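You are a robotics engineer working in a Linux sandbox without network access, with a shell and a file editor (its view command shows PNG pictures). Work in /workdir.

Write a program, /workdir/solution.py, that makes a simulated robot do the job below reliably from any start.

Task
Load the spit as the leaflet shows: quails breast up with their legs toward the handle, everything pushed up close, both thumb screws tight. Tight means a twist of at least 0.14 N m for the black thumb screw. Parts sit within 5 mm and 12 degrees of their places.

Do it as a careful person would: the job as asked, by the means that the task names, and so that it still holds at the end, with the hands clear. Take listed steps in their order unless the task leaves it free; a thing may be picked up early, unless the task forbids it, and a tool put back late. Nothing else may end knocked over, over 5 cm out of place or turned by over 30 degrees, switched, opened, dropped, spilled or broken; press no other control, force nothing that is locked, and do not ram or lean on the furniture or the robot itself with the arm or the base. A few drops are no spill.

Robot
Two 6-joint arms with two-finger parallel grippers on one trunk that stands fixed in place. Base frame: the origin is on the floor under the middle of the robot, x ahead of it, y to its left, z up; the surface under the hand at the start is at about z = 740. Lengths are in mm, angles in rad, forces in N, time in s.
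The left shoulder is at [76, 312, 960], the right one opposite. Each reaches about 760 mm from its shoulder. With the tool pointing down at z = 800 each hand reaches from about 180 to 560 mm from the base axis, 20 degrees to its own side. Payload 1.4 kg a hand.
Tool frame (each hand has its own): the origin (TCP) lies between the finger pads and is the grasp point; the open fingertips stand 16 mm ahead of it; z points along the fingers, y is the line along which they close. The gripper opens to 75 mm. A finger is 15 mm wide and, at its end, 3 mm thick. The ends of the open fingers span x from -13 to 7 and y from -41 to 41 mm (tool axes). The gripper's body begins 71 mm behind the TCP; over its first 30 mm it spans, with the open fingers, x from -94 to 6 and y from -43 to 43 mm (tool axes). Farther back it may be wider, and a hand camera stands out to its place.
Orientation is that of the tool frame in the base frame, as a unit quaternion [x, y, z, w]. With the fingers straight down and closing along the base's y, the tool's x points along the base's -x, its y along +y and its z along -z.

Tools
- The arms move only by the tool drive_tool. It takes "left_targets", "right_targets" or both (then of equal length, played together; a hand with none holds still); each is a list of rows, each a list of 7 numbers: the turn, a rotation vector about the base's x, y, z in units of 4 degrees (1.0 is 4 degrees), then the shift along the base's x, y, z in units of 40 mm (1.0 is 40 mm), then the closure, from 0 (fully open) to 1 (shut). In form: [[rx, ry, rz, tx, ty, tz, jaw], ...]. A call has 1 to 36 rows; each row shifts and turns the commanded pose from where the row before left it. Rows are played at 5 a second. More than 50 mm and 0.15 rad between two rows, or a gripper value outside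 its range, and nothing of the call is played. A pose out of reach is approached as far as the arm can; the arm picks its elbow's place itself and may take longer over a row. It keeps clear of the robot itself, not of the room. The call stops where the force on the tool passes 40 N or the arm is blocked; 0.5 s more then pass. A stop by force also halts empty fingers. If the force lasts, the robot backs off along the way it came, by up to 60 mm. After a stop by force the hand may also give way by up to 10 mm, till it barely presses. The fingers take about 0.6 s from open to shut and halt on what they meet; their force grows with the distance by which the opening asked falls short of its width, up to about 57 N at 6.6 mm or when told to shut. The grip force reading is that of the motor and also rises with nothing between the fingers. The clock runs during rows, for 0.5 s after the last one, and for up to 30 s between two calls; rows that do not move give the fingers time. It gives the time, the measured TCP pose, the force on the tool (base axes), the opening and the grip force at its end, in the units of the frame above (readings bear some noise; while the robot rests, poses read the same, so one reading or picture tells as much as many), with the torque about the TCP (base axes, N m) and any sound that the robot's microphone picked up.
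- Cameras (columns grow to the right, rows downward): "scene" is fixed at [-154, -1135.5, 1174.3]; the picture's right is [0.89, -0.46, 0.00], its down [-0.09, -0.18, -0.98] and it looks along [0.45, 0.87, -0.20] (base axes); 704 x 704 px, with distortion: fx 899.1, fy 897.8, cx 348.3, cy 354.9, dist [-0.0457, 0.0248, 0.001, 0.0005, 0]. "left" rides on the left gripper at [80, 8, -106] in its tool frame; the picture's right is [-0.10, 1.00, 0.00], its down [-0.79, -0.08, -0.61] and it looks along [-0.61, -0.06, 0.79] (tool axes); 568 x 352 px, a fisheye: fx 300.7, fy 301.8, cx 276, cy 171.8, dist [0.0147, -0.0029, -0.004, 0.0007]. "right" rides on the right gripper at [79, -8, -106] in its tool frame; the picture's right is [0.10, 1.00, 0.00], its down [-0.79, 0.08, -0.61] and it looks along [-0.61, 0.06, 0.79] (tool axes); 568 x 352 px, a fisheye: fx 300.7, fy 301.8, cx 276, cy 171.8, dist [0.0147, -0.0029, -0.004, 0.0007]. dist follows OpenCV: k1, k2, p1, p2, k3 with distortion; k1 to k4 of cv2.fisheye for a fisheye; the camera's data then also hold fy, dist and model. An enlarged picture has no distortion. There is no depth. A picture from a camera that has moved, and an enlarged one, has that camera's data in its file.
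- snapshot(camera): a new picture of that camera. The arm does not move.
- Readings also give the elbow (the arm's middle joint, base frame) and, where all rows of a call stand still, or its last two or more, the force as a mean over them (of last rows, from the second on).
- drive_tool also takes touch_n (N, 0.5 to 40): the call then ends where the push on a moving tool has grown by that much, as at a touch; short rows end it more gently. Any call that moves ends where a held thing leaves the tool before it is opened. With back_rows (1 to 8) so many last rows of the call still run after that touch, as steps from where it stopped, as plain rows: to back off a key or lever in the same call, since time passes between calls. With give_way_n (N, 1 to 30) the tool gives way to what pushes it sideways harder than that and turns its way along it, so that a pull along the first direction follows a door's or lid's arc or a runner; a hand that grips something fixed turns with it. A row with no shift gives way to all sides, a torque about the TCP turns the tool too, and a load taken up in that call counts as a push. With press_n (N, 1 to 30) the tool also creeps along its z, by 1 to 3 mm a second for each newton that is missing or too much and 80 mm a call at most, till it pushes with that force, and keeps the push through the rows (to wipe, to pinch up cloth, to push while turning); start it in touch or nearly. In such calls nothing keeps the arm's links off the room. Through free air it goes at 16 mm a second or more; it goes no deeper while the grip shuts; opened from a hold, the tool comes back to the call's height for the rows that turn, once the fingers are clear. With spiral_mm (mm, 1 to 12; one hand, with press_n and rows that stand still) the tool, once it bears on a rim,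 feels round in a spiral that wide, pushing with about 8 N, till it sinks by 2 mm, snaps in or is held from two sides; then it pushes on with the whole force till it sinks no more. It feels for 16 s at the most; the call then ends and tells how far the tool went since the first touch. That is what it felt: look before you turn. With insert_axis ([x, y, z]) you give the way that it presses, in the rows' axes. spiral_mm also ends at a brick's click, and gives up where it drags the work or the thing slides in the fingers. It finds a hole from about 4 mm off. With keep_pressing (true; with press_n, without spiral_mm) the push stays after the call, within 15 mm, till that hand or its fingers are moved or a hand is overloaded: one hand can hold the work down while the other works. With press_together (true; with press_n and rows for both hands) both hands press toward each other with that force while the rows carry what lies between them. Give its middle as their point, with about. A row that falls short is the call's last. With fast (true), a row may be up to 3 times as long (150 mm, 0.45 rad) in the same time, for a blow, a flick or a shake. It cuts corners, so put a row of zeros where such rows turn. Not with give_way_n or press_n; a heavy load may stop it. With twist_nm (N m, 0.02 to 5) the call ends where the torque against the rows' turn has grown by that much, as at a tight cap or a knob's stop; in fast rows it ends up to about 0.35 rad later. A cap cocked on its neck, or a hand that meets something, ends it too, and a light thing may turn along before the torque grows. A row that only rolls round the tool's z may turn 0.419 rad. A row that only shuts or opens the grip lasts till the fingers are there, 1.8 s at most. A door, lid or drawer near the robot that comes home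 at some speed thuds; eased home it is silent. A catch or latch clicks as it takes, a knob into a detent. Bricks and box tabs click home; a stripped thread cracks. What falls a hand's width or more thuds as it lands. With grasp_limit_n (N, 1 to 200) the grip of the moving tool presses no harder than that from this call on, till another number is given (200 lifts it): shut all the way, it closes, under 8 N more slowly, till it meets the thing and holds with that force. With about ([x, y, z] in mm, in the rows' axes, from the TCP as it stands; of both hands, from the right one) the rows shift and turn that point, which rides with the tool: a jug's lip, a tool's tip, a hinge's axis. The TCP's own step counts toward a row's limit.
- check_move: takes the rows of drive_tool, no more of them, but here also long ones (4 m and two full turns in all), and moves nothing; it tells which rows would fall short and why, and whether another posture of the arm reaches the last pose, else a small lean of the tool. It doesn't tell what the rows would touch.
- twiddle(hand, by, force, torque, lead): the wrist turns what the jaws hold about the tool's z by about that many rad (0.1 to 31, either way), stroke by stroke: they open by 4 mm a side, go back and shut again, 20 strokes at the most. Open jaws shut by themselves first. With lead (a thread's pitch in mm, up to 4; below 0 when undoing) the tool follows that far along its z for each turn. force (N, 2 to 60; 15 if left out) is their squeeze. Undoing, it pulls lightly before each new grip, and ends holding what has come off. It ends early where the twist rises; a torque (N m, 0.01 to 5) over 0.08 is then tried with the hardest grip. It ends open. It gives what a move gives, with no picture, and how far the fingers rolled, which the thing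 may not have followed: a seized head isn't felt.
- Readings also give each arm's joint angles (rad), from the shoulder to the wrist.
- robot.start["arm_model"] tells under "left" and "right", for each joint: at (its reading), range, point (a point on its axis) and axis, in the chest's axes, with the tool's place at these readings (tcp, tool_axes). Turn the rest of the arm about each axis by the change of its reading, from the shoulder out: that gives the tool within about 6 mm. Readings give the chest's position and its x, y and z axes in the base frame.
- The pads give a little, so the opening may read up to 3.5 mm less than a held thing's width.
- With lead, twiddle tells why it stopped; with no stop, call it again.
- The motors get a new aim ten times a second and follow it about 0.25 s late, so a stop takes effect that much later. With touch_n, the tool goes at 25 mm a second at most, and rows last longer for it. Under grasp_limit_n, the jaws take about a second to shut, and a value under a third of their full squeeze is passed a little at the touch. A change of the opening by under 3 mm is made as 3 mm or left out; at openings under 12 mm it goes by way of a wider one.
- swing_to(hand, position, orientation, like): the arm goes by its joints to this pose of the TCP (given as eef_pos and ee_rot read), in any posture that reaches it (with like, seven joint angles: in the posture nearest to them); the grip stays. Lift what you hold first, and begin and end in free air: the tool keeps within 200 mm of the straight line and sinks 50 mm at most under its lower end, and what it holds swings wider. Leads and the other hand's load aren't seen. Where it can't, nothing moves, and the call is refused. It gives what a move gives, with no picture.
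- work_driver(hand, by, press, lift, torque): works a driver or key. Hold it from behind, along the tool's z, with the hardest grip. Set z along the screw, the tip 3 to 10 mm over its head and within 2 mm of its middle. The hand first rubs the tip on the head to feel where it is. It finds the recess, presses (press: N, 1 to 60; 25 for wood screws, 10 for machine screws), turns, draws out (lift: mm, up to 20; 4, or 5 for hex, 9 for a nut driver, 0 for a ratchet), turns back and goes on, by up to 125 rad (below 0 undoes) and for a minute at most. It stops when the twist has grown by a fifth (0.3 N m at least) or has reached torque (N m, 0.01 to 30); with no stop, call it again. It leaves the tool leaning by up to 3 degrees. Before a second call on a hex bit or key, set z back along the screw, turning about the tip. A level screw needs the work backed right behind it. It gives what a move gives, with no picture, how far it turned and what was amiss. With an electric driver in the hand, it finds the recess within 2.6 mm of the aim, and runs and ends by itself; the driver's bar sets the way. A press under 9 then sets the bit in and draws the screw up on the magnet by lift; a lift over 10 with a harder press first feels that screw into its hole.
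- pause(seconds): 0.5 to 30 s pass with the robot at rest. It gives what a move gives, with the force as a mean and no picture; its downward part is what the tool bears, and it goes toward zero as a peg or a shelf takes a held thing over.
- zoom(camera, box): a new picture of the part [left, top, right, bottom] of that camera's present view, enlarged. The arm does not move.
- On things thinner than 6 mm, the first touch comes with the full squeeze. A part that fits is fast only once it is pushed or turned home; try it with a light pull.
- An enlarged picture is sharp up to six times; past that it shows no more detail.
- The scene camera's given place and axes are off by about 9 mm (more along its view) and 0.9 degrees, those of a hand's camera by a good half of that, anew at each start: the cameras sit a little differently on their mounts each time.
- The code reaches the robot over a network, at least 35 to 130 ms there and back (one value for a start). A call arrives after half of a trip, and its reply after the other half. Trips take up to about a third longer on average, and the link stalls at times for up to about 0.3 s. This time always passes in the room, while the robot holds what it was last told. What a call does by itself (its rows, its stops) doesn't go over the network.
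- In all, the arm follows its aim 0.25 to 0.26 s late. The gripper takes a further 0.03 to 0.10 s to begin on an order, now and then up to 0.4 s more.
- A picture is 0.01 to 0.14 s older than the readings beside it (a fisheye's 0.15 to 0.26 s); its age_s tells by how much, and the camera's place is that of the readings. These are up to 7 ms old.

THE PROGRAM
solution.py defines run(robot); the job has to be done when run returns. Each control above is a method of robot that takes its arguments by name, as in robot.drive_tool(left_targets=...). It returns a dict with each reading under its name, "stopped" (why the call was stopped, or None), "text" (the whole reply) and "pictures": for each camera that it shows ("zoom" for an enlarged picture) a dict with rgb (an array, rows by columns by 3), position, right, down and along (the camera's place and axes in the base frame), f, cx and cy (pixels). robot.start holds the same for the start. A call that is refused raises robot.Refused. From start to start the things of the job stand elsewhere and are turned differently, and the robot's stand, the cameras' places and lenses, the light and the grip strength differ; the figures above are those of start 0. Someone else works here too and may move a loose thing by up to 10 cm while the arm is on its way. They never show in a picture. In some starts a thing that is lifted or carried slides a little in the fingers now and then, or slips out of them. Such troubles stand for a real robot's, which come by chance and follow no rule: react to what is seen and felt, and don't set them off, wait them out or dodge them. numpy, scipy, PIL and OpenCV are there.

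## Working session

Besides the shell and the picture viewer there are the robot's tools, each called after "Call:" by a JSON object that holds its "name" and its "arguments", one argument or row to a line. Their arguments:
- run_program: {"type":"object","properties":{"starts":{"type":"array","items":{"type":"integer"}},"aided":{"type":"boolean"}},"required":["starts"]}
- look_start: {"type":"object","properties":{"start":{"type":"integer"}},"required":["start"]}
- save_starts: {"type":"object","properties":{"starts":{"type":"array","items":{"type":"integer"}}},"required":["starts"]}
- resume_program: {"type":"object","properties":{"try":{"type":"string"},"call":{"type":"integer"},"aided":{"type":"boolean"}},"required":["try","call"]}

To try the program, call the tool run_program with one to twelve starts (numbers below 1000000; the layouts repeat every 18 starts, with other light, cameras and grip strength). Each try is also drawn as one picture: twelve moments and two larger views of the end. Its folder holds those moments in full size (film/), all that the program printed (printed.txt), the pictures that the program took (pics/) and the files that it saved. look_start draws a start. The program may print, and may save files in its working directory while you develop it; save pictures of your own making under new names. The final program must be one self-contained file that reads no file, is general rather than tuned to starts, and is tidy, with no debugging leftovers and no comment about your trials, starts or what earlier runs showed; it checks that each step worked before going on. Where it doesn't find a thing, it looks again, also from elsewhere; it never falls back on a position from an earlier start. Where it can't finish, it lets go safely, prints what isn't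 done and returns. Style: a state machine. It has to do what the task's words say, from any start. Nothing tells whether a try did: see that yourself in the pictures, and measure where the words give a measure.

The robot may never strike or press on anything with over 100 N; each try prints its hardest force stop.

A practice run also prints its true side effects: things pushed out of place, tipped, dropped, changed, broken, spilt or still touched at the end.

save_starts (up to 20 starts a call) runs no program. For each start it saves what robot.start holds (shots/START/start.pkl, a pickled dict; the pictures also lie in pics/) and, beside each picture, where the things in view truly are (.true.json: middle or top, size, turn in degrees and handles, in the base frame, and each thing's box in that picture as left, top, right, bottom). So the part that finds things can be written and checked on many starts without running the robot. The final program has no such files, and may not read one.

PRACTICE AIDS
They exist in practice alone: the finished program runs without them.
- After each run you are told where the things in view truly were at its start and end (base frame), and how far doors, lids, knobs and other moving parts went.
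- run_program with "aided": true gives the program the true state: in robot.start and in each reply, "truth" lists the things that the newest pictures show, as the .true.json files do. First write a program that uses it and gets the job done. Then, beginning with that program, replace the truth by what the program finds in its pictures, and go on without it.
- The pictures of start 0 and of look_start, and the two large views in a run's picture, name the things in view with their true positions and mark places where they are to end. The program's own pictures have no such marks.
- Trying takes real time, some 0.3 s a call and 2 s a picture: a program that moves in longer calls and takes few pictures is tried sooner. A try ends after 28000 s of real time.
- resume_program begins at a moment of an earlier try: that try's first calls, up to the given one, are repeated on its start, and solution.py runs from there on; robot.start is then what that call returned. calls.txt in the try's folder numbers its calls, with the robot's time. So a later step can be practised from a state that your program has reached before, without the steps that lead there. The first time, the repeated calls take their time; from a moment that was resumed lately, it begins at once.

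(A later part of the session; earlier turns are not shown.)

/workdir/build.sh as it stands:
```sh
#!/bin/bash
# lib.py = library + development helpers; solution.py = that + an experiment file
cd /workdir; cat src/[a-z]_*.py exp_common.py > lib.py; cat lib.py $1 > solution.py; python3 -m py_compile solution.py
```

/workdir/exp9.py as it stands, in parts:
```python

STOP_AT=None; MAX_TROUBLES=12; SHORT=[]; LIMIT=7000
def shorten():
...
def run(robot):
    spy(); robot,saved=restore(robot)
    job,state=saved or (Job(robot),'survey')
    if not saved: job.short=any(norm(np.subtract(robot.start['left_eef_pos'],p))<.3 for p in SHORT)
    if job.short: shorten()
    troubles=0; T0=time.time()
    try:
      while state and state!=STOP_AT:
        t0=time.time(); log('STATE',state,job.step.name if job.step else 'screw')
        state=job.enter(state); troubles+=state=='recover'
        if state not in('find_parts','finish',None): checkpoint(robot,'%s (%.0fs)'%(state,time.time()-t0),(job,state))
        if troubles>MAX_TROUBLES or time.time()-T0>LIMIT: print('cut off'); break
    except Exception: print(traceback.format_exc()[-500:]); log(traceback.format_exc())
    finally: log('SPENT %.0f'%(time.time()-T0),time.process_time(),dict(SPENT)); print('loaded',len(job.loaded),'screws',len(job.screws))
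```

View /workdir/v/b.png

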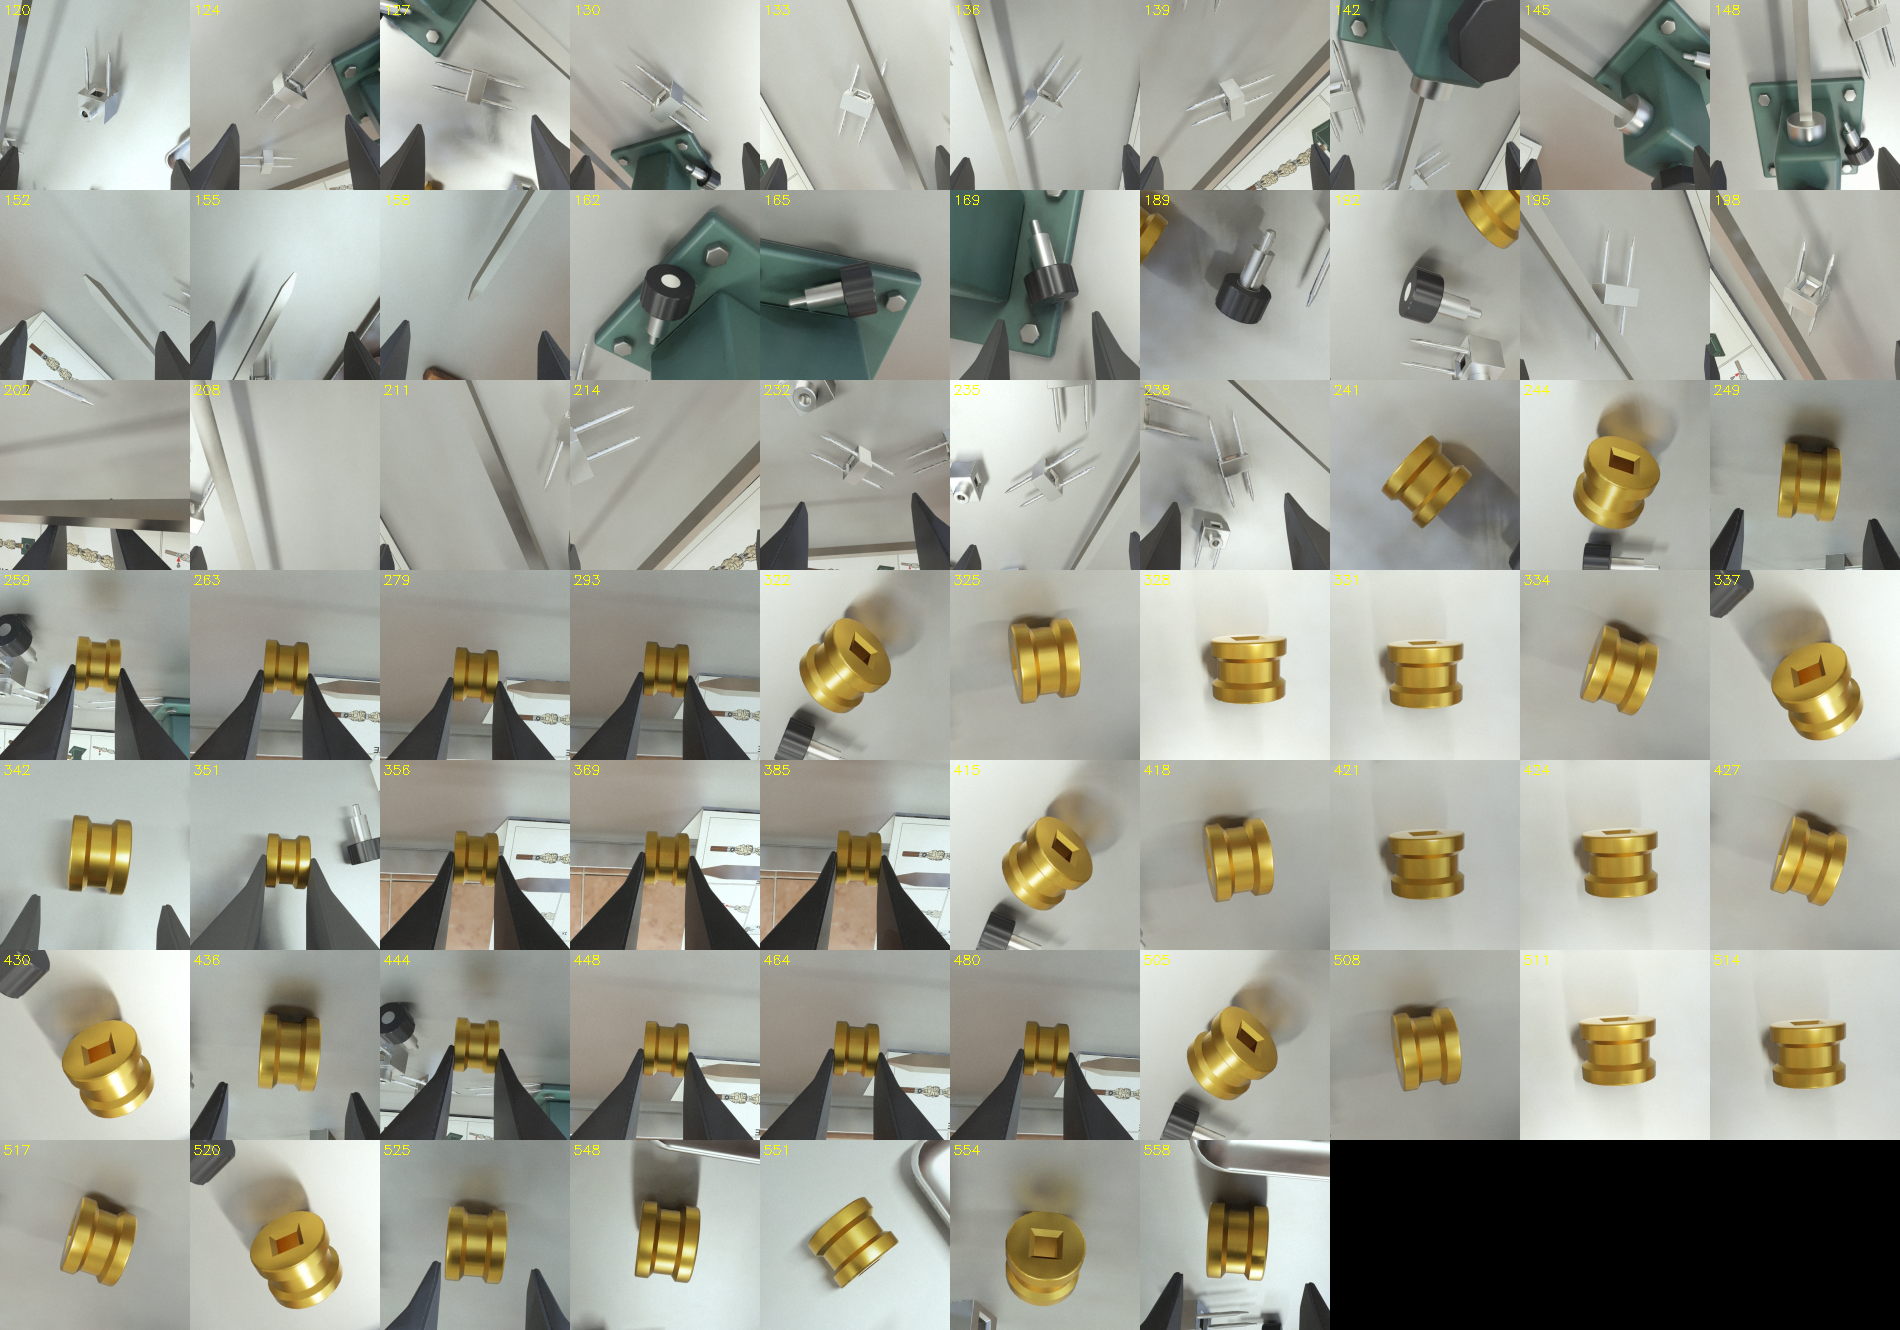

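View /workdir/v/a.png

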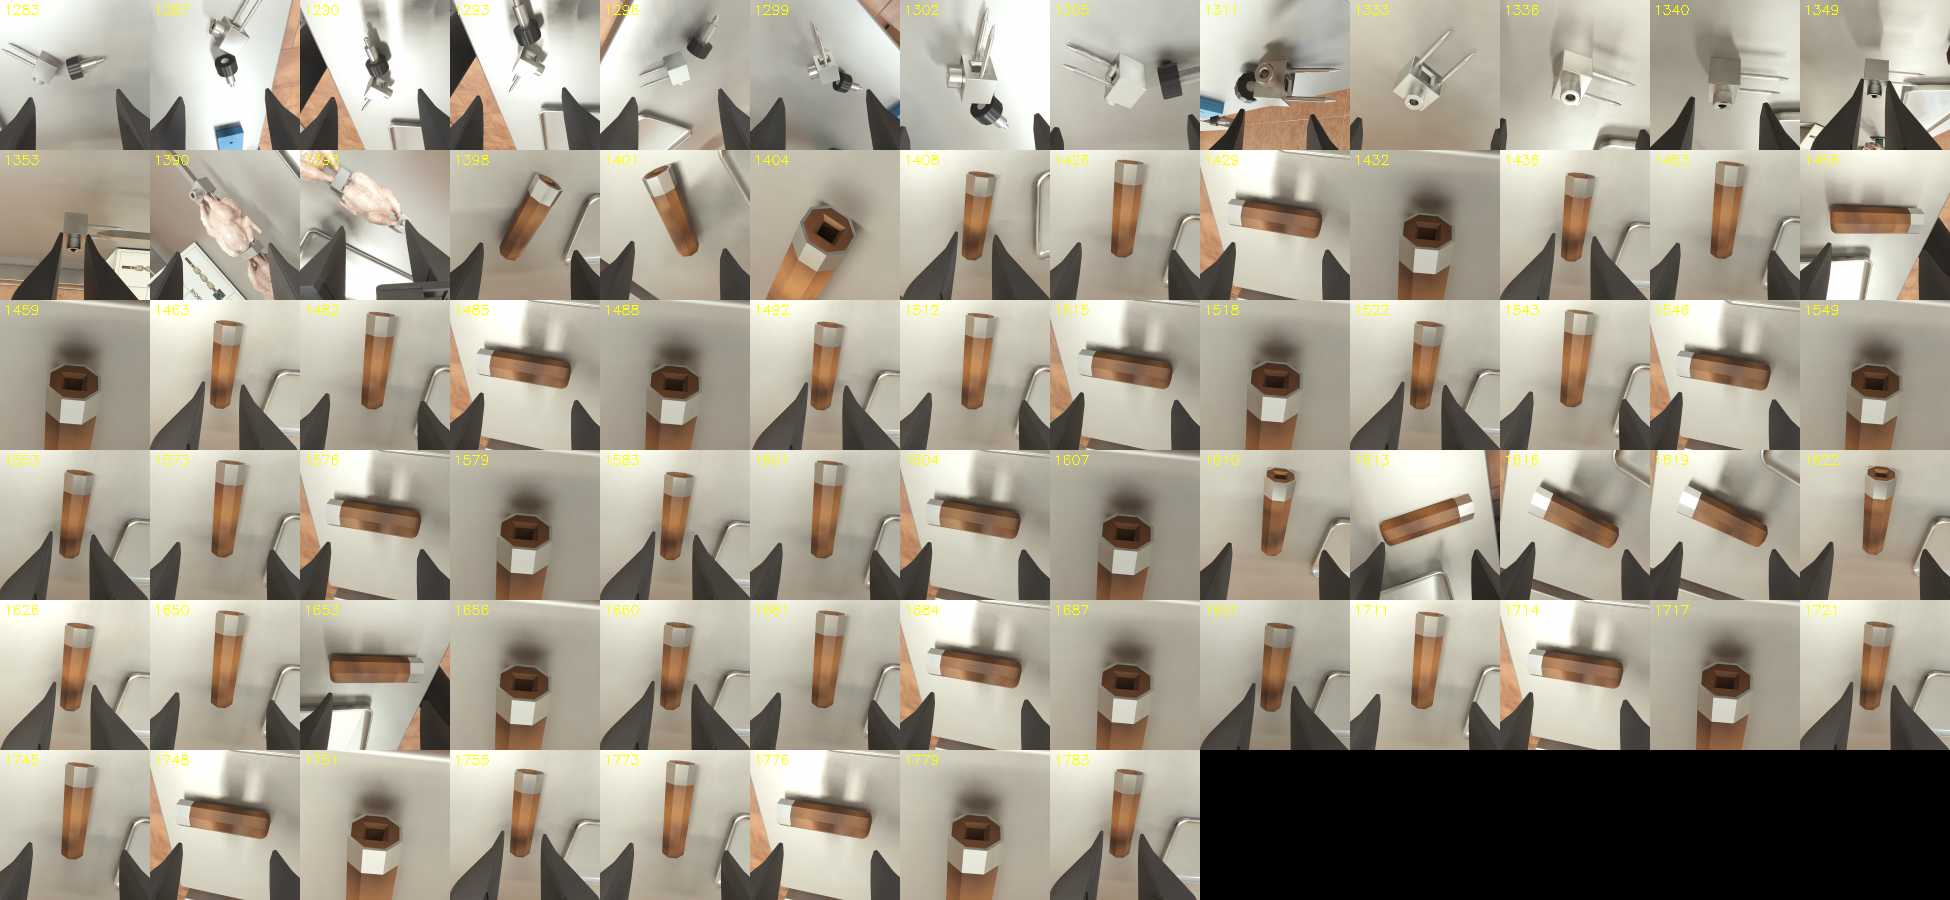

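```bash
cd /workdir && sed "s/^STOP_AT=None; MAX_TROUBLES=12/STOP_AT='advance'; MAX_TROUBLES=1/; s/troubles+=state=='recover'/troubles+=2*(state=='recover' and was=='mount')/; s/state=job.enter(state);/was=state; state=job.enter(state);/" exp9.py > exp11.py && ./build.sh exp11.py && cat src/c_calib.py
```

```text
# ---------------------------------------------------------------------------
# Self-calibration: bundle adjustment of the hand cameras' pictures
# ---------------------------------------------------------------------------
CALIBRATION_SPREAD = np.r_[deg([0.4, 1.0, 1.0, 3.0, 3.0, 3.0]), deg([0.5, 0.5, 0.5]), 4.0, 4.0, 9.0,
                           deg([0.4, 0.4, 0.25]), 4.0, 4.0, 4.0, 0.3]
POSE_SLACK = np.r_[deg([0.1, 0.1, 0.1]), 0.5, 0.5, 0.5]


def hand_in_picture(views):
    """Mask of the dark hand, which stays put while the rest of the picture changes."""
    brightest = np.percentile([view.rgb.max(2) for view in views], 80, axis=0)
    level = 0.62 * np.median(brightest[:100])
    return cv2.dilate((brightest < level).astype(np.uint8), np.ones((21, 21), np.uint8)) > 0


def feature_tracks(views):
    """Features matched over the views: for each sighting its view, its track and its ray."""
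    sift = cv2.SIFT_create(1200, contrastThreshold=0.012)
    rays, marks = [], []
    for view in views:
        keys, descriptors = sift.detectAndCompute(cv2.cvtColor(view.rgb, cv2.COLOR_RGB2GRAY),
                                                  (~view.blind).astype(np.uint8))
        rays.append(view.local_rays(np.array([key.pt for key in keys]) - 0.25))
        marks.append(np.sqrt(descriptors / descriptors.sum(1, keepdims=True)))
    parent = {}

    def root(key):
        while parent.setdefault(key, key) != key:
            key = parent[key]
        return key

    for i, j in itertools.combinations(range(len(views)), 2):
        likeness = marks[i] @ marks[j].T
        a, b = np.arange(len(likeness)), likeness.argmax(1)
        best, mutual = likeness[a, b], likeness.argmax(0)[b] == a
        likeness[a, b] = 0
        normals = unit(np.cross(rays[i] @ views[i].T[:3, :3].T, views[i].eye - views[j].eye))
        off_plane = np.abs((normals * (rays[j][b] @ views[j].T[:3, :3].T)).sum(1))
        keep = mutual & (1 - best < 0.64 * (1 - likeness.max(1))) & (off_plane < 0.22)
        a, b = a[keep], b[keep]
        if len(a) < 12:
            continue
        _, good = cv2.findEssentialMat(rays[i][a, :2] / rays[i][a, 2:], rays[j][b, :2] / rays[j][b, 2:],
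                                       np.eye(3), cv2.RANSAC, 0.999, 0.004)
        if good is not None and good.sum() >= 12:
            for x, y in zip(a[good.ravel() > 0], b[good.ravel() > 0]):
                parent[root((i, x))] = root((j, y))
    groups = {}
    for key in list(parent):
        groups.setdefault(root(key), []).append(key)
    tracks = [g for g in groups.values() if len(g) >= 3 and len({i for i, _ in g}) == len(g)]
    sightings = [(i, n, rays[i][k]) for n, track in enumerate(tracks) for i, k in track]
    if len(tracks) < 100:
        raise Trouble("too few features to calibrate the arms")
    return tuple(np.array(column) for column in zip(*sightings))


def summed(index, values, count):
    total = np.zeros((count,) + values.shape[1:])
    np.add.at(total, index, values)
    return total


def calibrate(arms, shots):
    """Fits the arms' calibration to shots (arm, motors, play, view) and corrects the views' poses."""
    views = [shot[3] for shot in shots]
    cam, track, rays = feature_tracks(views)
    cams, tracks, size = len(views), track.max() + 1, len(CALIBRATION_SPREAD)

    def predicted(shot, nudge=0.0):
        arm, motors, play, _ = shot
        arm = copy.copy(arm)
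        arm.set_calibration(arm.calibration + nudge)
        return arm.tool_at(arm.joints_for(motors, play)) @ arm.mount

    def sight_lines():
        T = np.array([view.T for view in views])[cam]
        return T[:, :3, 3], np.einsum("nij,nj->ni", T[:, :3, :3], rays)

    eyes, lines = sight_lines()
    across = np.eye(3) - lines[:, :, None] * lines[:, None, :]
    points = np.linalg.solve(summed(track, across, tracks) + 1e-9 * np.eye(3),
                             summed(track, across @ eyes[..., None], tracks))[..., 0]
    for scale in np.repeat([0.06, 0.02, 0.008, 0.003, 0.0015], 4):
        eyes, lines = sight_lines()
        distance = norm(points[track] - eyes)
        toward = (points[track] - eyes) / distance[:, None]
        error = (toward - lines)[..., None]
        weight = (1 / (0.7 * scale * (1 + (norm(error[..., 0]) / scale) ** 2)) ** 2)[:, None, None]
        by_point = (np.eye(3) - toward[:, :, None] * toward[:, None, :]) / distance[:, None, None]
        by_cam = np.concatenate([skew(lines), -by_point], 2)
        point_t, cam_t = weight * by_point.transpose(0, 2, 1), weight * by_cam.transpose(0, 2, 1)
        point_inverse = np.linalg.inv(summed(track, point_t @ by_point, tracks) + 1e-4 * np.eye(3))
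        point_slope = summed(track, point_t @ error, tracks)
        mixed = np.zeros((tracks, cams, 6, 3))
        mixed[track, cam] = cam_t @ by_point
        mixed = mixed.reshape(tracks, cams * 6, 3)
        reduced = mixed @ point_inverse
        cam_matrix = block_diag(*summed(cam, cam_t @ by_cam, cams)) - np.tensordot(reduced, mixed, ([0, 2], [0, 2]))
        cam_slope = summed(cam, cam_t @ error, cams).ravel() - (reduced @ point_slope).sum(0).ravel()

        tie = np.zeros((cams * 6, cams * 6 + size * len(arms)))
        tie[:, :cams * 6] = np.eye(cams * 6)
        gap = np.zeros(cams * 6)
        for i, shot in enumerate(shots):
            T = predicted(shot)
            gap[6 * i:6 * i + 6] = difference(views[i].T, T)
            for k, nudge in enumerate(np.diag(CALIBRATION_SPREAD * 1e-3)):
                change = difference(predicted(shot, nudge), T) / nudge[k]
                tie[6 * i:6 * i + 6, cams * 6 + size * arms.index(shot[0]) + k] = -change
        slack = np.tile(POSE_SLACK, cams)
        tie_weight = 1 / slack ** 2 / (1 + (gap / slack / (2500 * scale)) ** 2)
        prior = np.tile(CALIBRATION_SPREAD ** -2, len(arms))
        step = -np.linalg.solve(
            block_diag(cam_matrix, np.diag(prior)) + tie.T @ (tie_weight[:, None] * tie),
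            np.r_[cam_slope, prior * np.concatenate([arm.calibration for arm in arms])] + tie.T @ (tie_weight * gap))
        points -= (point_inverse @ (point_slope + (step[:cams * 6] @ mixed)[..., None]))[..., 0]
        for view, change in zip(views, step[:cams * 6].reshape(-1, 6)):
            view.T = pose(turn(change[:3]) @ view.T[:3, :3], view.eye + change[3:])
        for arm, change in zip(arms, step[cams * 6:].reshape(-1, size)):
            arm.set_calibration(arm.calibration + change)
    return gap.reshape(-1, 6), np.bincount(cam[norm(error[..., 0]) < 0.004], minlength=cams)


SURVEY_JOINTS = np.array([
    (-0.8, 0.0, 2.1, 0.8, 1.1, 1.7), (-0.35, 0.3, 1.85, 0.3, 1.3, 0.6), (-0.35, 0.55, 1.4, 1.0, 1.05, 0.8),
    (-0.2, 0.6, 1.4, 1.0, 1.0, 1.7), (-0.1, -0.1, 2.15, 0.35, 1.2, 0.5), (-0.2, -0.05, 1.9, 0.8, 1.15, -0.2),
    (0.1, 0.8, 0.9, 1.2, 1.1, -0.5), (-0.4, 0.8, 0.9, 1.4, 1.7, -1.7), (0.0, 0.2, 1.7, 0.7, 1.7, -0.7),
    (0.0, 0.6, 1.4, 1.0, 2.1, -1.7), (0.4, 0.5, 1.5, 0.8, 2.0, -1.4), (0.6, -0.1, 2.1, 1.0, 1.7, -1.4),
    (0.65, 0.1, 2.0, 0.75, 2.3, -0.2), (0.4, 0.7, 1.1, 1.4, 1.9, -0.3), (0.35, 0.5, 1.1, 1.3, 1.9, 0.9),
    (0.35, -0.3, 2.35, 0.45, 2.1, 0.8), (-0.1, 0.1, 1.7, 1.35, 1.6, 0.1)])


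def survey(arms):
    """Both hands look over the table from many postures; returns the shots."""
    def shoot(arm):
        view = arm.snapshot()
        return arm, arm.motors, arm.play, view

    shots = [shoot(arm) for arm in arms]
    for q in SURVEY_JOINTS:
        paths = {arm: arm.joint_path(q) for arm in arms}
        drive({arm: arm.rows_to(arm.aims_along(path + path[-1:]), itertools.repeat(FULL_OPENING))
               for arm, path in paths.items()})
        shots += [shoot(arm) for arm in arms]
    for arm in arms:
        views = [shot[3] for shot in shots if shot[0] is arm]
        blind = hand_in_picture(views)
        for view in views:
            view.blind = blind
    return shots
```

Call:
{"name": "run_program", "arguments": {
  "starts": [117,121],
  "aided": true
}}

```text
start 117: the program ran to its end; ended at 931 s after 451 calls; force stops 0; side effects: qs roller is still touched; picture: runs/058_start117/film.png
truly, at the start (base frame, mm): brass spit bearing middle [363.0, 66.0, 755.0], turned 86.0 degrees; end fork middle [503.0, -185.0, 756.0], turned -62.0 degrees; raw quail middle [363.0, -245.0, 771.0], turned -87.0 degrees; double fork middle [493.0, 97.0, 751.0], turned -68.0 degrees; raw quail middle [360.0, -370.0, 771.0], turned -96.0 degrees; double fork middle [583.0, 13.0, 751.0], turned -133.0 degrees; raw quail middle [358.0, -496.0, 771.0], turned -88.0 degrees; end fork middle [415.0, -23.0, 756.0], turned -160.0 degrees; wooden spit handle middle [626.0, -557.0, 753.0], turned 158.0 degrees; black thumb screw middle [427.0, 238.0, 749.0], turned -107.0 degrees; black thumb screw middle [499.0, 191.0, 762.0], turned -64.0 degrees; thumb screw holder middle [340.0, 215.0, 749.0], turned -90.0 degrees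; steel quail tray middle [361.0, -370.0, 747.0], turned -91.0 degrees
truly, at the end (base frame, mm): brass spit bearing middle [539.0, -276.0, 820.0], turned 90.0 degrees; end fork middle [503.0, -185.0, 756.0], turned -62.0 degrees; raw quail middle [363.0, -245.0, 771.0], turned -87.0 degrees; double fork middle [491.0, 103.0, 751.0], turned -74.0 degrees; raw quail middle [360.0, -370.0, 771.0], turned -96.0 degrees; double fork middle [573.0, -4.0, 751.0], turned -129.0 degrees; raw quail middle [358.0, -496.0, 771.0], turned -88.0 degrees; end fork middle [415.0, -23.0, 756.0], turned -160.0 degrees; wooden spit handle middle [626.0, -557.0, 753.0], turned 158.0 degrees; black thumb screw middle [427.0, 238.0, 749.0], turned -107.0 degrees; black thumb screw middle [499.0, 191.0, 762.0], turned -64.0 degrees; steel quail tray middle [361.0, -370.0, 747.0], turned -91.0 degrees; leaflet middle [774.0, -65.0, 873.0], turned -92.0 degrees; thumb screw holder middle [340.0, 215.0, 749.0], turned -90.0 degrees
Trouble in state clear: the fingers did not get hold of the double fork
Trouble in state clear: the fingers did not get hold of the double fork
Trouble in state clear: the fingers did not get hold of the double fork
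Trouble in state clear: the fingers did not get hold of the double fork
Trouble in state clear: the fingers did not get hold of the double fork
Trouble in state clear: the fingers did not get hold of the double fork
loaded 0 screws 0

start 121: the program ran to its end; ended at 442 s after 257 calls; force stops 0; side effects: qs roller is still touched; picture: runs/058_start121/film.png
truly, at the start (base frame, mm): brass spit bearing middle [421.0, 322.0, 755.0], turned 66.0 degrees; end fork middle [570.0, 466.0, 756.0], turned 5.0 degrees; raw quail middle [449.0, 18.0, 771.0], turned -85.0 degrees; double fork middle [471.0, 243.0, 751.0], turned -90.0 degrees; raw quail middle [450.0, -108.0, 771.0], turned -94.0 degrees; double fork middle [625.0, 145.0, 751.0], turned 59.0 degrees; raw quail middle [452.0, -234.0, 771.0], turned -86.0 degrees; end fork middle [417.0, 509.0, 756.0], turned -174.0 degrees; wooden spit handle middle [429.0, -375.0, 753.0], turned -20.0 degrees; black thumb screw middle [322.0, 503.0, 753.0], turned -58.0 degrees; black thumb screw middle [383.0, 213.0, 753.0], turned 180.0 degrees; thumb screw holder middle [390.0, 415.0, 749.0], turned -90.0 degrees
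truly, at the end (base frame, mm): brass spit bearing middle [589.0, -75.0, 820.0], turned -90.0 degrees; end fork middle [570.0, 466.0, 756.0], turned 5.0 degrees; raw quail middle [449.0, 18.0, 771.0], turned -85.0 degrees; double fork middle [471.0, 243.0, 751.0], turned -90.0 degrees; raw quail middle [450.0, -108.0, 771.0], turned -94.0 degrees; double fork middle [540.0, 147.0, 751.0], turned 60.0 degrees; raw quail middle [452.0, -234.0, 771.0], turned -86.0 degrees; end fork middle [417.0, 509.0, 756.0], turned -174.0 degrees; wooden spit handle middle [429.0, -375.0, 753.0], turned -20.0 degrees; black thumb screw middle [322.0, 503.0, 753.0], turned -58.0 degrees; black thumb screw middle [383.0, 213.0, 753.0], turned 180.0 degrees; steel quail tray middle [450.0, -107.0, 747.0], turned -89.0 degrees; thumb screw holder middle [390.0, 415.0, 749.0], turned -90.0 degrees; leaflet middle [879.0, 206.0, 873.0], turned -89.0 degrees
loaded 0 screws 0
```

```bash
cd /workdir && ls && ls tries 2>/dev/null | tail -5; wc -l src/*.py; cat dev.py; cat exp11.py; cat exp_common.py
```

```text
L
LG
S
TQ
__pycache__
build.sh
dev.py
e.py
ed1.py
ed10.py
ed11.py
ed12.py
ed13.py
ed14.py
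ed15.py
ed16.py
ed17.py
ed18.py
ed19.py
ed2.py
ed20.py
ed21.py
ed22.py
ed23.py
ed24.py
ed25.py
ed26.py
ed27.py
ed28.py
ed29.py
ed3.py
ed30.py
ed31.py
ed32.py
ed4.py
ed5.py
ed6.py
ed7.py
ed8.py
ed9.py
exp10.py
exp11.py
exp5.py
exp6.py
exp7.py
exp8.py
exp9.py
exp_common.py
layouts.py
lg.py
lib.py
lint.py
m1.txt
m2.py
m2.txt
mj.py
mock.py
mont.py
mp.py
o0.pkl
o1.pkl
o1.txt
o2.txt
old
pics
q1.py
q2.py
q3.py
q4.py
q5.py
q6.py
q7.py
qb.py
qe.py
qm.py
qm2.py
qm3.py
qo.py
qt.py
qt2.py
qt3.py
qt4.py
qt5.py
qt6.py
qv.py
rodcases.pkl
runs
screw_dev.py
sheet.py
shots
show_truth.py
skills_dev.py
solution.py
src
start0
state
surveys
t1.py
t10.py
t11.py
t12.py
t13.py
t14.py
t15.py
t16.py
t17.py
t18.py
t19.py
t2.py
t20.py
t21.py
t22.py
t23.py
t24.py
t25.py
t26.py
t27.py
t3.py
t30.py
t31.py
t32.py
t33.py
t34.py
t35.py
t36.py
t37.py
t38.py
t39.py
t4.py
t40.py
t41.py
t42.py
t43.py
t44.py
t45.py
t46.py
t47.py
t48.py
t49.py
t5.py
t50.py
t51.py
t52.py
t53.py
t54.py
t55.py
t56.py
t57.py
t58.py
t5m.py
t6.py
t60.py
t61.py
t62.py
t63.py
t64.py
t65.py
t66.py
t67.py
t68.py
t7.py
t70.py
t71.py
t72.py
t73.py
t74.py
t75.py
t76.py
t77.py
t8.py
t9.py
tv.py
v
   170 src/a_base.py
   395 src/b_robot.py
   153 src/c_calib.py
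   169 src/d_shapes.py
   138 src/e_fit.py
   195 src/f_world.py
   282 src/g_parts.py
   218 src/h_plans.py
   191 src/i_hands.py
   280 src/j_scan.py
   369 src/k_rod.py
   156 src/l_screws.py
   377 src/m_job.py
  3093 total
import os; os.environ.setdefault('OMP_NUM_THREADS','1')
from lib import *
import pickle,mont,sys,time
np.set_printoptions(precision=1,suppress=True,linewidth=220)
def V(d):
    v=View.__new__(View); v.__dict__.update(d); v._slopes={}; v.maps={}; return v
def tri(eyes,rays):
    A=np.eye(3)-rays[:,:,None]*rays[:,None,:]
    p=np.linalg.solve(A.sum(0),(A@eyes[...,None]).sum(0))[:,0]
    return p,norm((A@(p-eyes)[...,None])[...,0])
def load(run): return pickle.load(open(f'/workdir/runs/{run}/out.pkl','rb'))
def ip(u): return tuple(int(round(x)) for x in u)
class Fake: pass
def arms_of(D):
    rb=Fake(); rb.start=D['start']; arms=[Arm(rb,'left',1),Arm(rb,'right',-1)]
    for a in arms: a.calibration=D['cal'][a.name]
    return arms
def draw(v,items,scale=1):
    im=cv2.resize(v.rgb[...,::-1],None,fx=scale,fy=scale,interpolation=cv2.INTER_CUBIC)
    for shape,T in items:
        p,u,n=edges_in_view(shape,T,v)
        for a in u: cv2.circle(im,ip((a+.5)*scale*8-4),8,(0,0,255),-1,cv2.LINE_AA,3)
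    return im
def flat(p,yaw): return pose(turn([0,0,yaw]),p)
def yawof(T): return np.degrees(np.arctan2(T[1,0],T[0,0]))
def fit_each(shape,T,vs,spread):
    """fit per view shifts by moving each camera sideways"""
    out=[]
    for v in vs:
        Ti,f=fit(shape,T,[v],[1e-3]*3+[6,6,6],spans=(6,6,4,2.5,1.5,1,.8),view_slack=.01)
        d=Ti[:3,3]-T[:3,3]; ray=unit(T[:3,3]-v.eye); out.append(((d-ray*(d@ray)),d@ray,f))
    return out
def edge_score(shape,T,vs):
    tot=0;n=0
    for v in vs:
        Ti,_=fit(shape,T,[v],[.01]*3+[2,2,2],spans=(1.5,.8,.6),view_slack=.01)
        p,u,nn=edges_in_view(shape,Ti,v); s=v.scale(T[:3,3]); o,c=edge_offsets(v,u,nn,1.0*s)
        tot+=(c*np.exp(-(o/s/.35)**2)).sum(); n+=len(o)
    return tot/n
def tune(make,p,sets,step=.5,rounds=2):
    p=dict(p); sc=lambda p:np.mean([edge_score(make(**p),T,vs) for T,vs in sets]); best=sc(p)
    for r in range(rounds):
        for k in p:
            for s in (step,-step):
                while True:
                    q=dict(p); q[k]+=s; v=sc(q)
                    if v<=best: break
                    p,best=q,v
        print(round(best,3),p,flush=True); step/=2
    return p

import glob
def fitcase(path):
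    D=load_state(path); folder=os.path.dirname(path)
    pics=sorted(glob.glob(folder+'/pics/*.png'),key=lambda f:int(os.path.basename(f).split('_')[0])); pics=[f for f in pics if not os.path.basename(f).startswith('000')]
    calls=[int(l.split()[0]) for l in open(folder+'/calls.txt') if 'zoom' in l or 'snapshot' in l]; m=dict(zip(calls[::-1],pics[::-1]))
    for v in D['views']:
        v.rgb=cv2.imread(m[v.call])[...,::-1].copy(); v.blind=np.unpackbits(v.blind)[:v.rgb.shape[0]*v.rgb.shape[1]].reshape(v.rgb.shape[:2])>0
    return D
def job_at(t):
    f=min(glob.glob('/workdir/state/*.pkl')+glob.glob('/workdir/old/state043/*.pkl'),key=lambda f:abs(float(os.path.basename(f).split('_')[0])-t)); return load_state(f)[1][0]
def jobs(run):
    out={}
    for l in open(f'/workdir/runs/{run}/log.txt'):
        if ' CHECK ' in l:
            w=l.split(); c=int(w[w.index('call')+1]); t=float(w[-1])
            for f in glob.glob('/workdir/state/%.1f_*.pkl'%t):
                k,(j,s)=load_state(f)
                if k==c: out[c]=(j,s)
    return out

STOP_AT='advance'; MAX_TROUBLES=1; SHORT=[]; LIMIT=7000
def shorten():
    global LEAFLET_STEPS
    log('SHORT'); del LEAFLET_STEPS[2:7]
    LEAFLET_STEPS[2]=LEAFLET_STEPS[2]._replace(entry=0)
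    def push(self):
        if len(self.loaded)==2: return 'inspect'
        self.push_home(self.part,self.step,self.flip,min(5*self.count("push the part home",6),25)); return 'inspect'
    def inspect(self,old=Job.inspect):
        if len(self.loaded)<2: return old(self)
        self.measure_on_rod(self.loaded[2:]+[self.part]); self.loaded.append(self.part); return 'fetch'
    Job.push,Job.inspect=push,inspect
def run(robot):
    spy(); robot,saved=restore(robot)
    job,state=saved or (Job(robot),'survey')
    if not saved: job.short=any(norm(np.subtract(robot.start['left_eef_pos'],p))<.3 for p in SHORT)
    if job.short: shorten()
    troubles=0; T0=time.time()
    try:
      while state and state!=STOP_AT:
        t0=time.time(); log('STATE',state,job.step.name if job.step else 'screw')
        was=state; state=job.enter(state); troubles+=2*(state=='recover' and was=='mount')
        if state not in('find_parts','finish',None): checkpoint(robot,'%s (%.0fs)'%(state,time.time()-t0),(job,state))
        if troubles>MAX_TROUBLES or time.time()-T0>LIMIT: print('cut off'); break
    except Exception: print(traceback.format_exc()[-500:]); log(traceback.format_exc())
    finally: log('SPENT %.0f'%(time.time()-T0),time.process_time(),dict(SPENT)); print('loaded',len(job.loaded),'screws',len(job.screws))

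import pickle,time,os,sys,glob,traceback
np.set_printoptions(precision=1,suppress=True,linewidth=220,formatter={'float_kind':lambda x:'%.1f'%x})
def flat(p,yaw): return pose(turn([0,0,yaw]),p)
def show(T): return '%s x%s z%s'%(T[:3,3],np.round(T[:3,0]*57.3,1),np.round(T[:3,2]*57.3,1))
def dif(A,B):
    d=difference(A,B); return 'r%s d%s'%(d[:3]*57.3,d[3:])
def overlay(v,items=()):
    im=v.rgb[...,::-1].copy()
    for shape,T in items:
        for a in edges_in_view(shape,T,v)[1]: cv2.circle(im,tuple(int(x) for x in a*8),8,(0,0,255),-1,cv2.LINE_AA,3)
    return im
def pic(name,v,items=()): cv2.imwrite(name+'.png',overlay(v,items))
def montage(ims,n=3,size=400,name='m.png'):
    m=[cv2.resize(cv2.imread(i) if isinstance(i,str) else i if isinstance(i,np.ndarray) else i.rgb[...,::-1],(size,size)) for i in ims]; m+=[m[0]*0]*(-len(m)%n)
    cv2.imwrite(name,np.vstack([np.hstack(m[i:i+n]) for i in range(0,len(m),n)]))
SPENT=collections.defaultdict(lambda:np.zeros(3)); LOG=[]; ROBOT=[None]
def log(*a):
    r=ROBOT[0]
    with open('log.txt','a') as f: print('%4d'%(r.calls if r else 0),*a,file=f)
class Proxy:
    def __init__(s,r,calls=0): s.r=r; s.calls=calls; s.start=r.start; s.Refused=r.Refused; s.last=s.read=r.start; s.truth=r.start.get('truth',[]); ROBOT[0]=s
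    def __getattr__(s,n):
        f=getattr(s.r,n)
        def g(**k):
            s.calls+=1; t0=time.time(); before=s.last.get('time',0); s.last=f(**k); SPENT[n]+=np.array([1,time.time()-t0,s.last.get('time',before)-before])
            if 'left_width' in s.last: s.read=s.last
            if s.last.get('truth'): s.truth=s.last['truth']
            odd={a:b for a,b in s.last.items() if (a=='stopped' and b) or 'reach' in a or 'sound' in a or 'hear' in a}
            if odd: log('!!',n,str(odd)[:250])
            return s.last
        return g
def save(path,obj):
    class P(pickle.Pickler):
        def persistent_id(s,o):
            if isinstance(o,Proxy): return 'robot'
            if isinstance(o,type) and globals().get(o.__name__) is o: return o.__name__
            if isinstance(o,Shape):
                for k,v in globals().items():
                    if v is o: return k
    with open(path,'wb') as f: P(f,2).dump(obj)
def load_state(path,robot=None):
    class U(pickle.Unpickler):
        def persistent_load(s,p): return robot if p=='robot' else globals()[p]
    return U(open(path,'rb')).load()
def key_of(r): return '%.1f_%d'%(r['time'],round(sum(r['left_joint angles'])*1e3+sum(r['right_joint angles'])*1e3))
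def checkpoint(robot,name,state):
    r=robot.last if 'left_joint angles' in robot.last else robot.pause(seconds=.5)
    save('/workdir/state/%s.pkl'%key_of(r),(robot.calls,state)); log('CHECK',name,'call',robot.calls,'t',r['time'])
def restore(robot):
    p=Proxy(robot)
    if robot.start['time']<1: return p,None
    path='/workdir/state/%s.pkl'%key_of(robot.start)
    if not os.path.exists(path):
        path=min(glob.glob('/workdir/state/*.pkl'),key=lambda f:abs(float(os.path.basename(f).split('_')[0])-robot.start['time'])+.1*abs(int(f[:-4].split('_')[1])-int(key_of(robot.start).split('_')[1]))); print('nearest',path,key_of(robot.start))
    p.calls,state=load_state(path,p); return p,state
TRUE_NAME={'bearing':'bearing','end fork':'end fork','double fork':'double','quail':'raw quail','handle':'handle','screw':'black'}
EEF={0:(248.3,483.6),1:(290.1,418.7),2:(265.7,457.6),3:(290.6,410.6),4:(247.5,479.0),5:(289.2,425.9),6:(303.5,134.8),7:(273.7,456.1),8:(298.5,155.8),9:(308.0,303.0),10:(272.8,440.9),11:(282.5,424.5),12:(270.3,446.4),13:(259.7,461.7),14:(293.0,410.8),15:(295.4,159.8),16:(275.2,447.1),17:(279.7,427.4)}
def which_start(robot): return next((k for k,p in EEF.items() if norm(np.subtract(robot.start['left_eef_pos'][:2],p))<.3),-1)
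def true_of(name,P):
    c=[t for t in ROBOT[0].truth if TRUE_NAME.get(name,name) in t['name']]
    return min(c,key=lambda t:norm(np.array(t['centre'])-P)) if c else None
def true_near(name,P):
    c=[t for t in ROBOT[0].truth if TRUE_NAME.get(name,name) in t['name']] if ROBOT[0] else []
    if not c: return ''
    t=min(c,key=lambda t:norm(np.array(t['centre'])-P)); return 'TRUE %s y%d t%d'%([int(x) for x in t['centre']],t['yaw'],t['tilt'])
def spy():
    G=globals()
    def wrap(owner,name,after):
        f=owner[name] if isinstance(owner,dict) else getattr(owner,name)
        def g(*a,**k):
            t0=time.time(); r=f(*a,**k); after(r,time.time()-t0,*a,**k); return r
        owner.__setitem__(name,g) if isinstance(owner,dict) else setattr(owner,name,g)
    def located(r,dt,name,guesses,shifts,views,spread):
        T,f=r; who=sys._getframe(2).f_code.co_name
        if who in('locate_lying','slipped','locate_across'): who=sys._getframe(3).f_code.co_name
        if who not in('fit_at_spot','take_stock') or (len(guesses)<9 and f>.35 and len(views)<4): log(' ',who,name,'%.2f'%f,T[:3,3],'y%.1f'%np.degrees(np.arctan2(T[1,0],T[0,0])),dif(inverse(guesses[len(guesses)//2*(who=='fit_at_spot')])@T,np.eye(4)),true_near(name,T[:3,3]))
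        if len(views)>3: return
        if who in('<genexpr>','seen_miss'): who='miss%d%s'%(views[0].call%10,name[0])
        thin=[copy.copy(v) for v in views]
        for v in thin: v.rgb=None; v.blind=np.packbits(v.blind)
        if hasattr(views[0],'call') and (who!='fit_at_spot' or len(guesses)<9): save('f%04d_%s_%s.pkl'%(ROBOT[0].calls,who,name[:2]),dict(name=name,guesses=guesses,shifts=shifts.astype(np.float32),views=thin,spread=spread,T=T,f=f,truth=true_near(name,T[:3,3])))
        if who=='fit_at_spot' and (len(guesses)>9 or f<.4): return
        cv2.imwrite('f%04d_%s.jpg'%(ROBOT[0].calls,who),np.hstack([cv2.resize(overlay(v,[(kind_of(name).shape,T)]),(400,400)) for v in views[:3]]))
    wrap(G,'locate',located)
    def searched(r,dt,shape,guesses,shifts,views,*a,**k):
        if shape in(COLLAR,ROD_END):
            log('  gauge fit %.2f'%r[1]); cv2.imwrite('f%04d_gauge.jpg'%ROBOT[0].calls,np.hstack([cv2.resize(overlay(v,[(shape,r[0])]),(400,400)) for v in views[:3]]))
    wrap(G,'search',searched)
    wrap(G,'wrong_way_round',lambda r,dt,*a:log('  wrong way',r))
    wrap(G,'bore_fits',lambda r,dt,*a:log('  socket',np.array(r).ravel()*100))
    wrap(G,'is_black',lambda r,dt,T,vs:log('  not black',T[:3,3],true_near('screw',T[:3,3])) if not r and len(vs)<4 else 0)
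    wrap(Arm,'_view',lambda v,dt,*a:setattr(v,'call',ROBOT[0].calls))
    wrap(Arm,'slide',lambda r,dt,arm,start,d,dist,limit,*a,**k:log('  slide',arm.name,'%.1f/%.1f'%(r,dist),dif(arm.tool,shifted(start,r*d)),arm.width))
    wrap(Arm,'settle',lambda r,dt,arm,goal,tol=1,*a,**k:log('  settle miss %.1f'%r,dif(arm.tool,goal),sys._getframe(2).f_code.co_name) if r>1.5*tol else 0)
    wrap(Loader,'rod_error',lambda r,dt,*a:log('  rod_error',r))
    wrap(Loader,'sight',lambda r,dt,j,arm:log('  sight',show(j.on_rod(arm.held_pose)),'roll %.0f'%(57.3*j.roll(arm.held_pose))))
    wrap(Loader,'best_reach',lambda r,dt,j,thing,o,s,goal,*a:log('  best_reach',r[0].name,show(r[1].T),'from %.0f to %.0f goal %.0f'%(s,r[2],goal),'%.1fs'%dt))
    wrap(G,'plan_transfer',lambda r,dt,*a:log('  transfer',r[0].arm.name,'c%.1f'%r[0].cost,show(r[0].grip.T),'to',show(r[1]),'%.1fs'%dt))
    wrap(Hands,'take',lambda r,dt,j,arm,thing,o,**k:log('  took',arm.name,thing.name,arm.width,show(o.T)))
    wrap(G,'best_mount',lambda r,dt,*a:log('  best_mount %.1f'%r[0],a[1].name,a[1].place) if sys._getframe(2).f_code.co_name in('fetch','clear') else 0)
    wrap(Finder,'identify',lambda r,dt,j,spot,names,vs,o:log('  identify',len(vs),spot[:2],len(names),'%.2f'%r[0],r[1].name,show(r[1].T),true_near(r[1].name,r[1].place)) if r[0]>.4 or len(vs)==3 else 0)
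    wrap(Finder,'measure_rod',lambda r,dt,j:log('  rod',show(j.rod.T),j.length))
    wrap(Loader,'measure_on_rod',lambda r,dt,j,ts,*a:[log('  on rod',t.name,show(j.on_rod(t.T)),'roll %.0f'%(57.3*j.roll(t.T)),true_near(t.name,t.place)) for t in ts])
    wrap(Screwer,'measure_screw',lambda r,dt,j,t,f:log('  sunk %.1f'%r,show(t.T),show(f.T),true_near('screw',t.place)))
    wrap(Screwer,'best_swing',lambda r,dt,*a:log('  swing',r[0].name,show(r[1].T),r[2:],'%.1fs'%dt))
    wrap(Screwer,'best_azimuth',lambda r,dt,*a:log('  azimuth',r) if sys._getframe(2).f_code.co_name=='hover' else 0)
    wrap(Screwer,'seen_miss',lambda r,dt,j,arm,f:log('  MISS',r,'tip',apply(arm.held_pose,SCREW_REACH*EX),'lines',*[unit(f.place+21*EZ-(a.tool@a.mount)[:3,3])*57.3 for a in (arm,arm.partner)],arm.width,true_near('screw',arm.held_pose[:3,3])))
    wrap(Hands,'drag',lambda r,dt,j,arm,t,tool,sh:log('  dragged',t.name,arm.name,show(tool),sh,t.place))
    follow=Arm.follow
    def followed(arm,path,*a,**k):
        b=arm.tool; before=arm.motors; follow(arm,path,*a,**k)
        with open('lag.txt','a') as f: print(ROBOT[0].calls,arm.side,int(k.get('load') is not None or bool(a) or bool(arm.stopped)),int(arm.held is not None),len(path),*('%.4f'%x for x in np.r_[before,arm.motors,arm.aim,arm.way,path[-1],arm.q,arm.strain]),sys._getframe(1).f_code.co_name,sys._getframe(2).f_code.co_name,file=f)
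        if 'twist_nm' in k: log('  stroke',dif(arm.tool,b),np.array(ROBOT[0].read[arm.name+'_torque'])*100,arm.width,arm.stopped)
    Arm.follow=followed
    let_go=Hands.let_go
    def letting(j,arm,spare):
        t=arm.held; up=t.name=='quail' and j.rod and j.on_spit(arm.held_pose)
        log('  let_go',t.name,show(j.on_rod(arm.held_pose)))
        if up and ROBOT[0].truth: ROBOT[0].snapshot(camera=arm.name); log('    before',true_near(t.name,arm.held_pose[:3,3]),'rod',j.rod.place,j.slot(j.station(arm.held_pose))[:3,3])
        let_go(j,arm,spare)
        if up and ROBOT[0].truth: ROBOT[0].snapshot(camera=arm.name); log('    after',true_near(t.name,t.place))
    Hands.let_go=letting
    trouble=Trouble.__init__
    def troubled(e,*a):
        trouble(e,*a); log('TROUBLE',type(e).__name__,*a,[f.name for f in traceback.extract_stack()[-9:-1] if f.name not in('g','enter','run')])
    Trouble.__init__=troubled
View.__setstate__=lambda s,d:s.__dict__.update({k:v for k,v in d.items() if k not in('_slopes','maps')})
```

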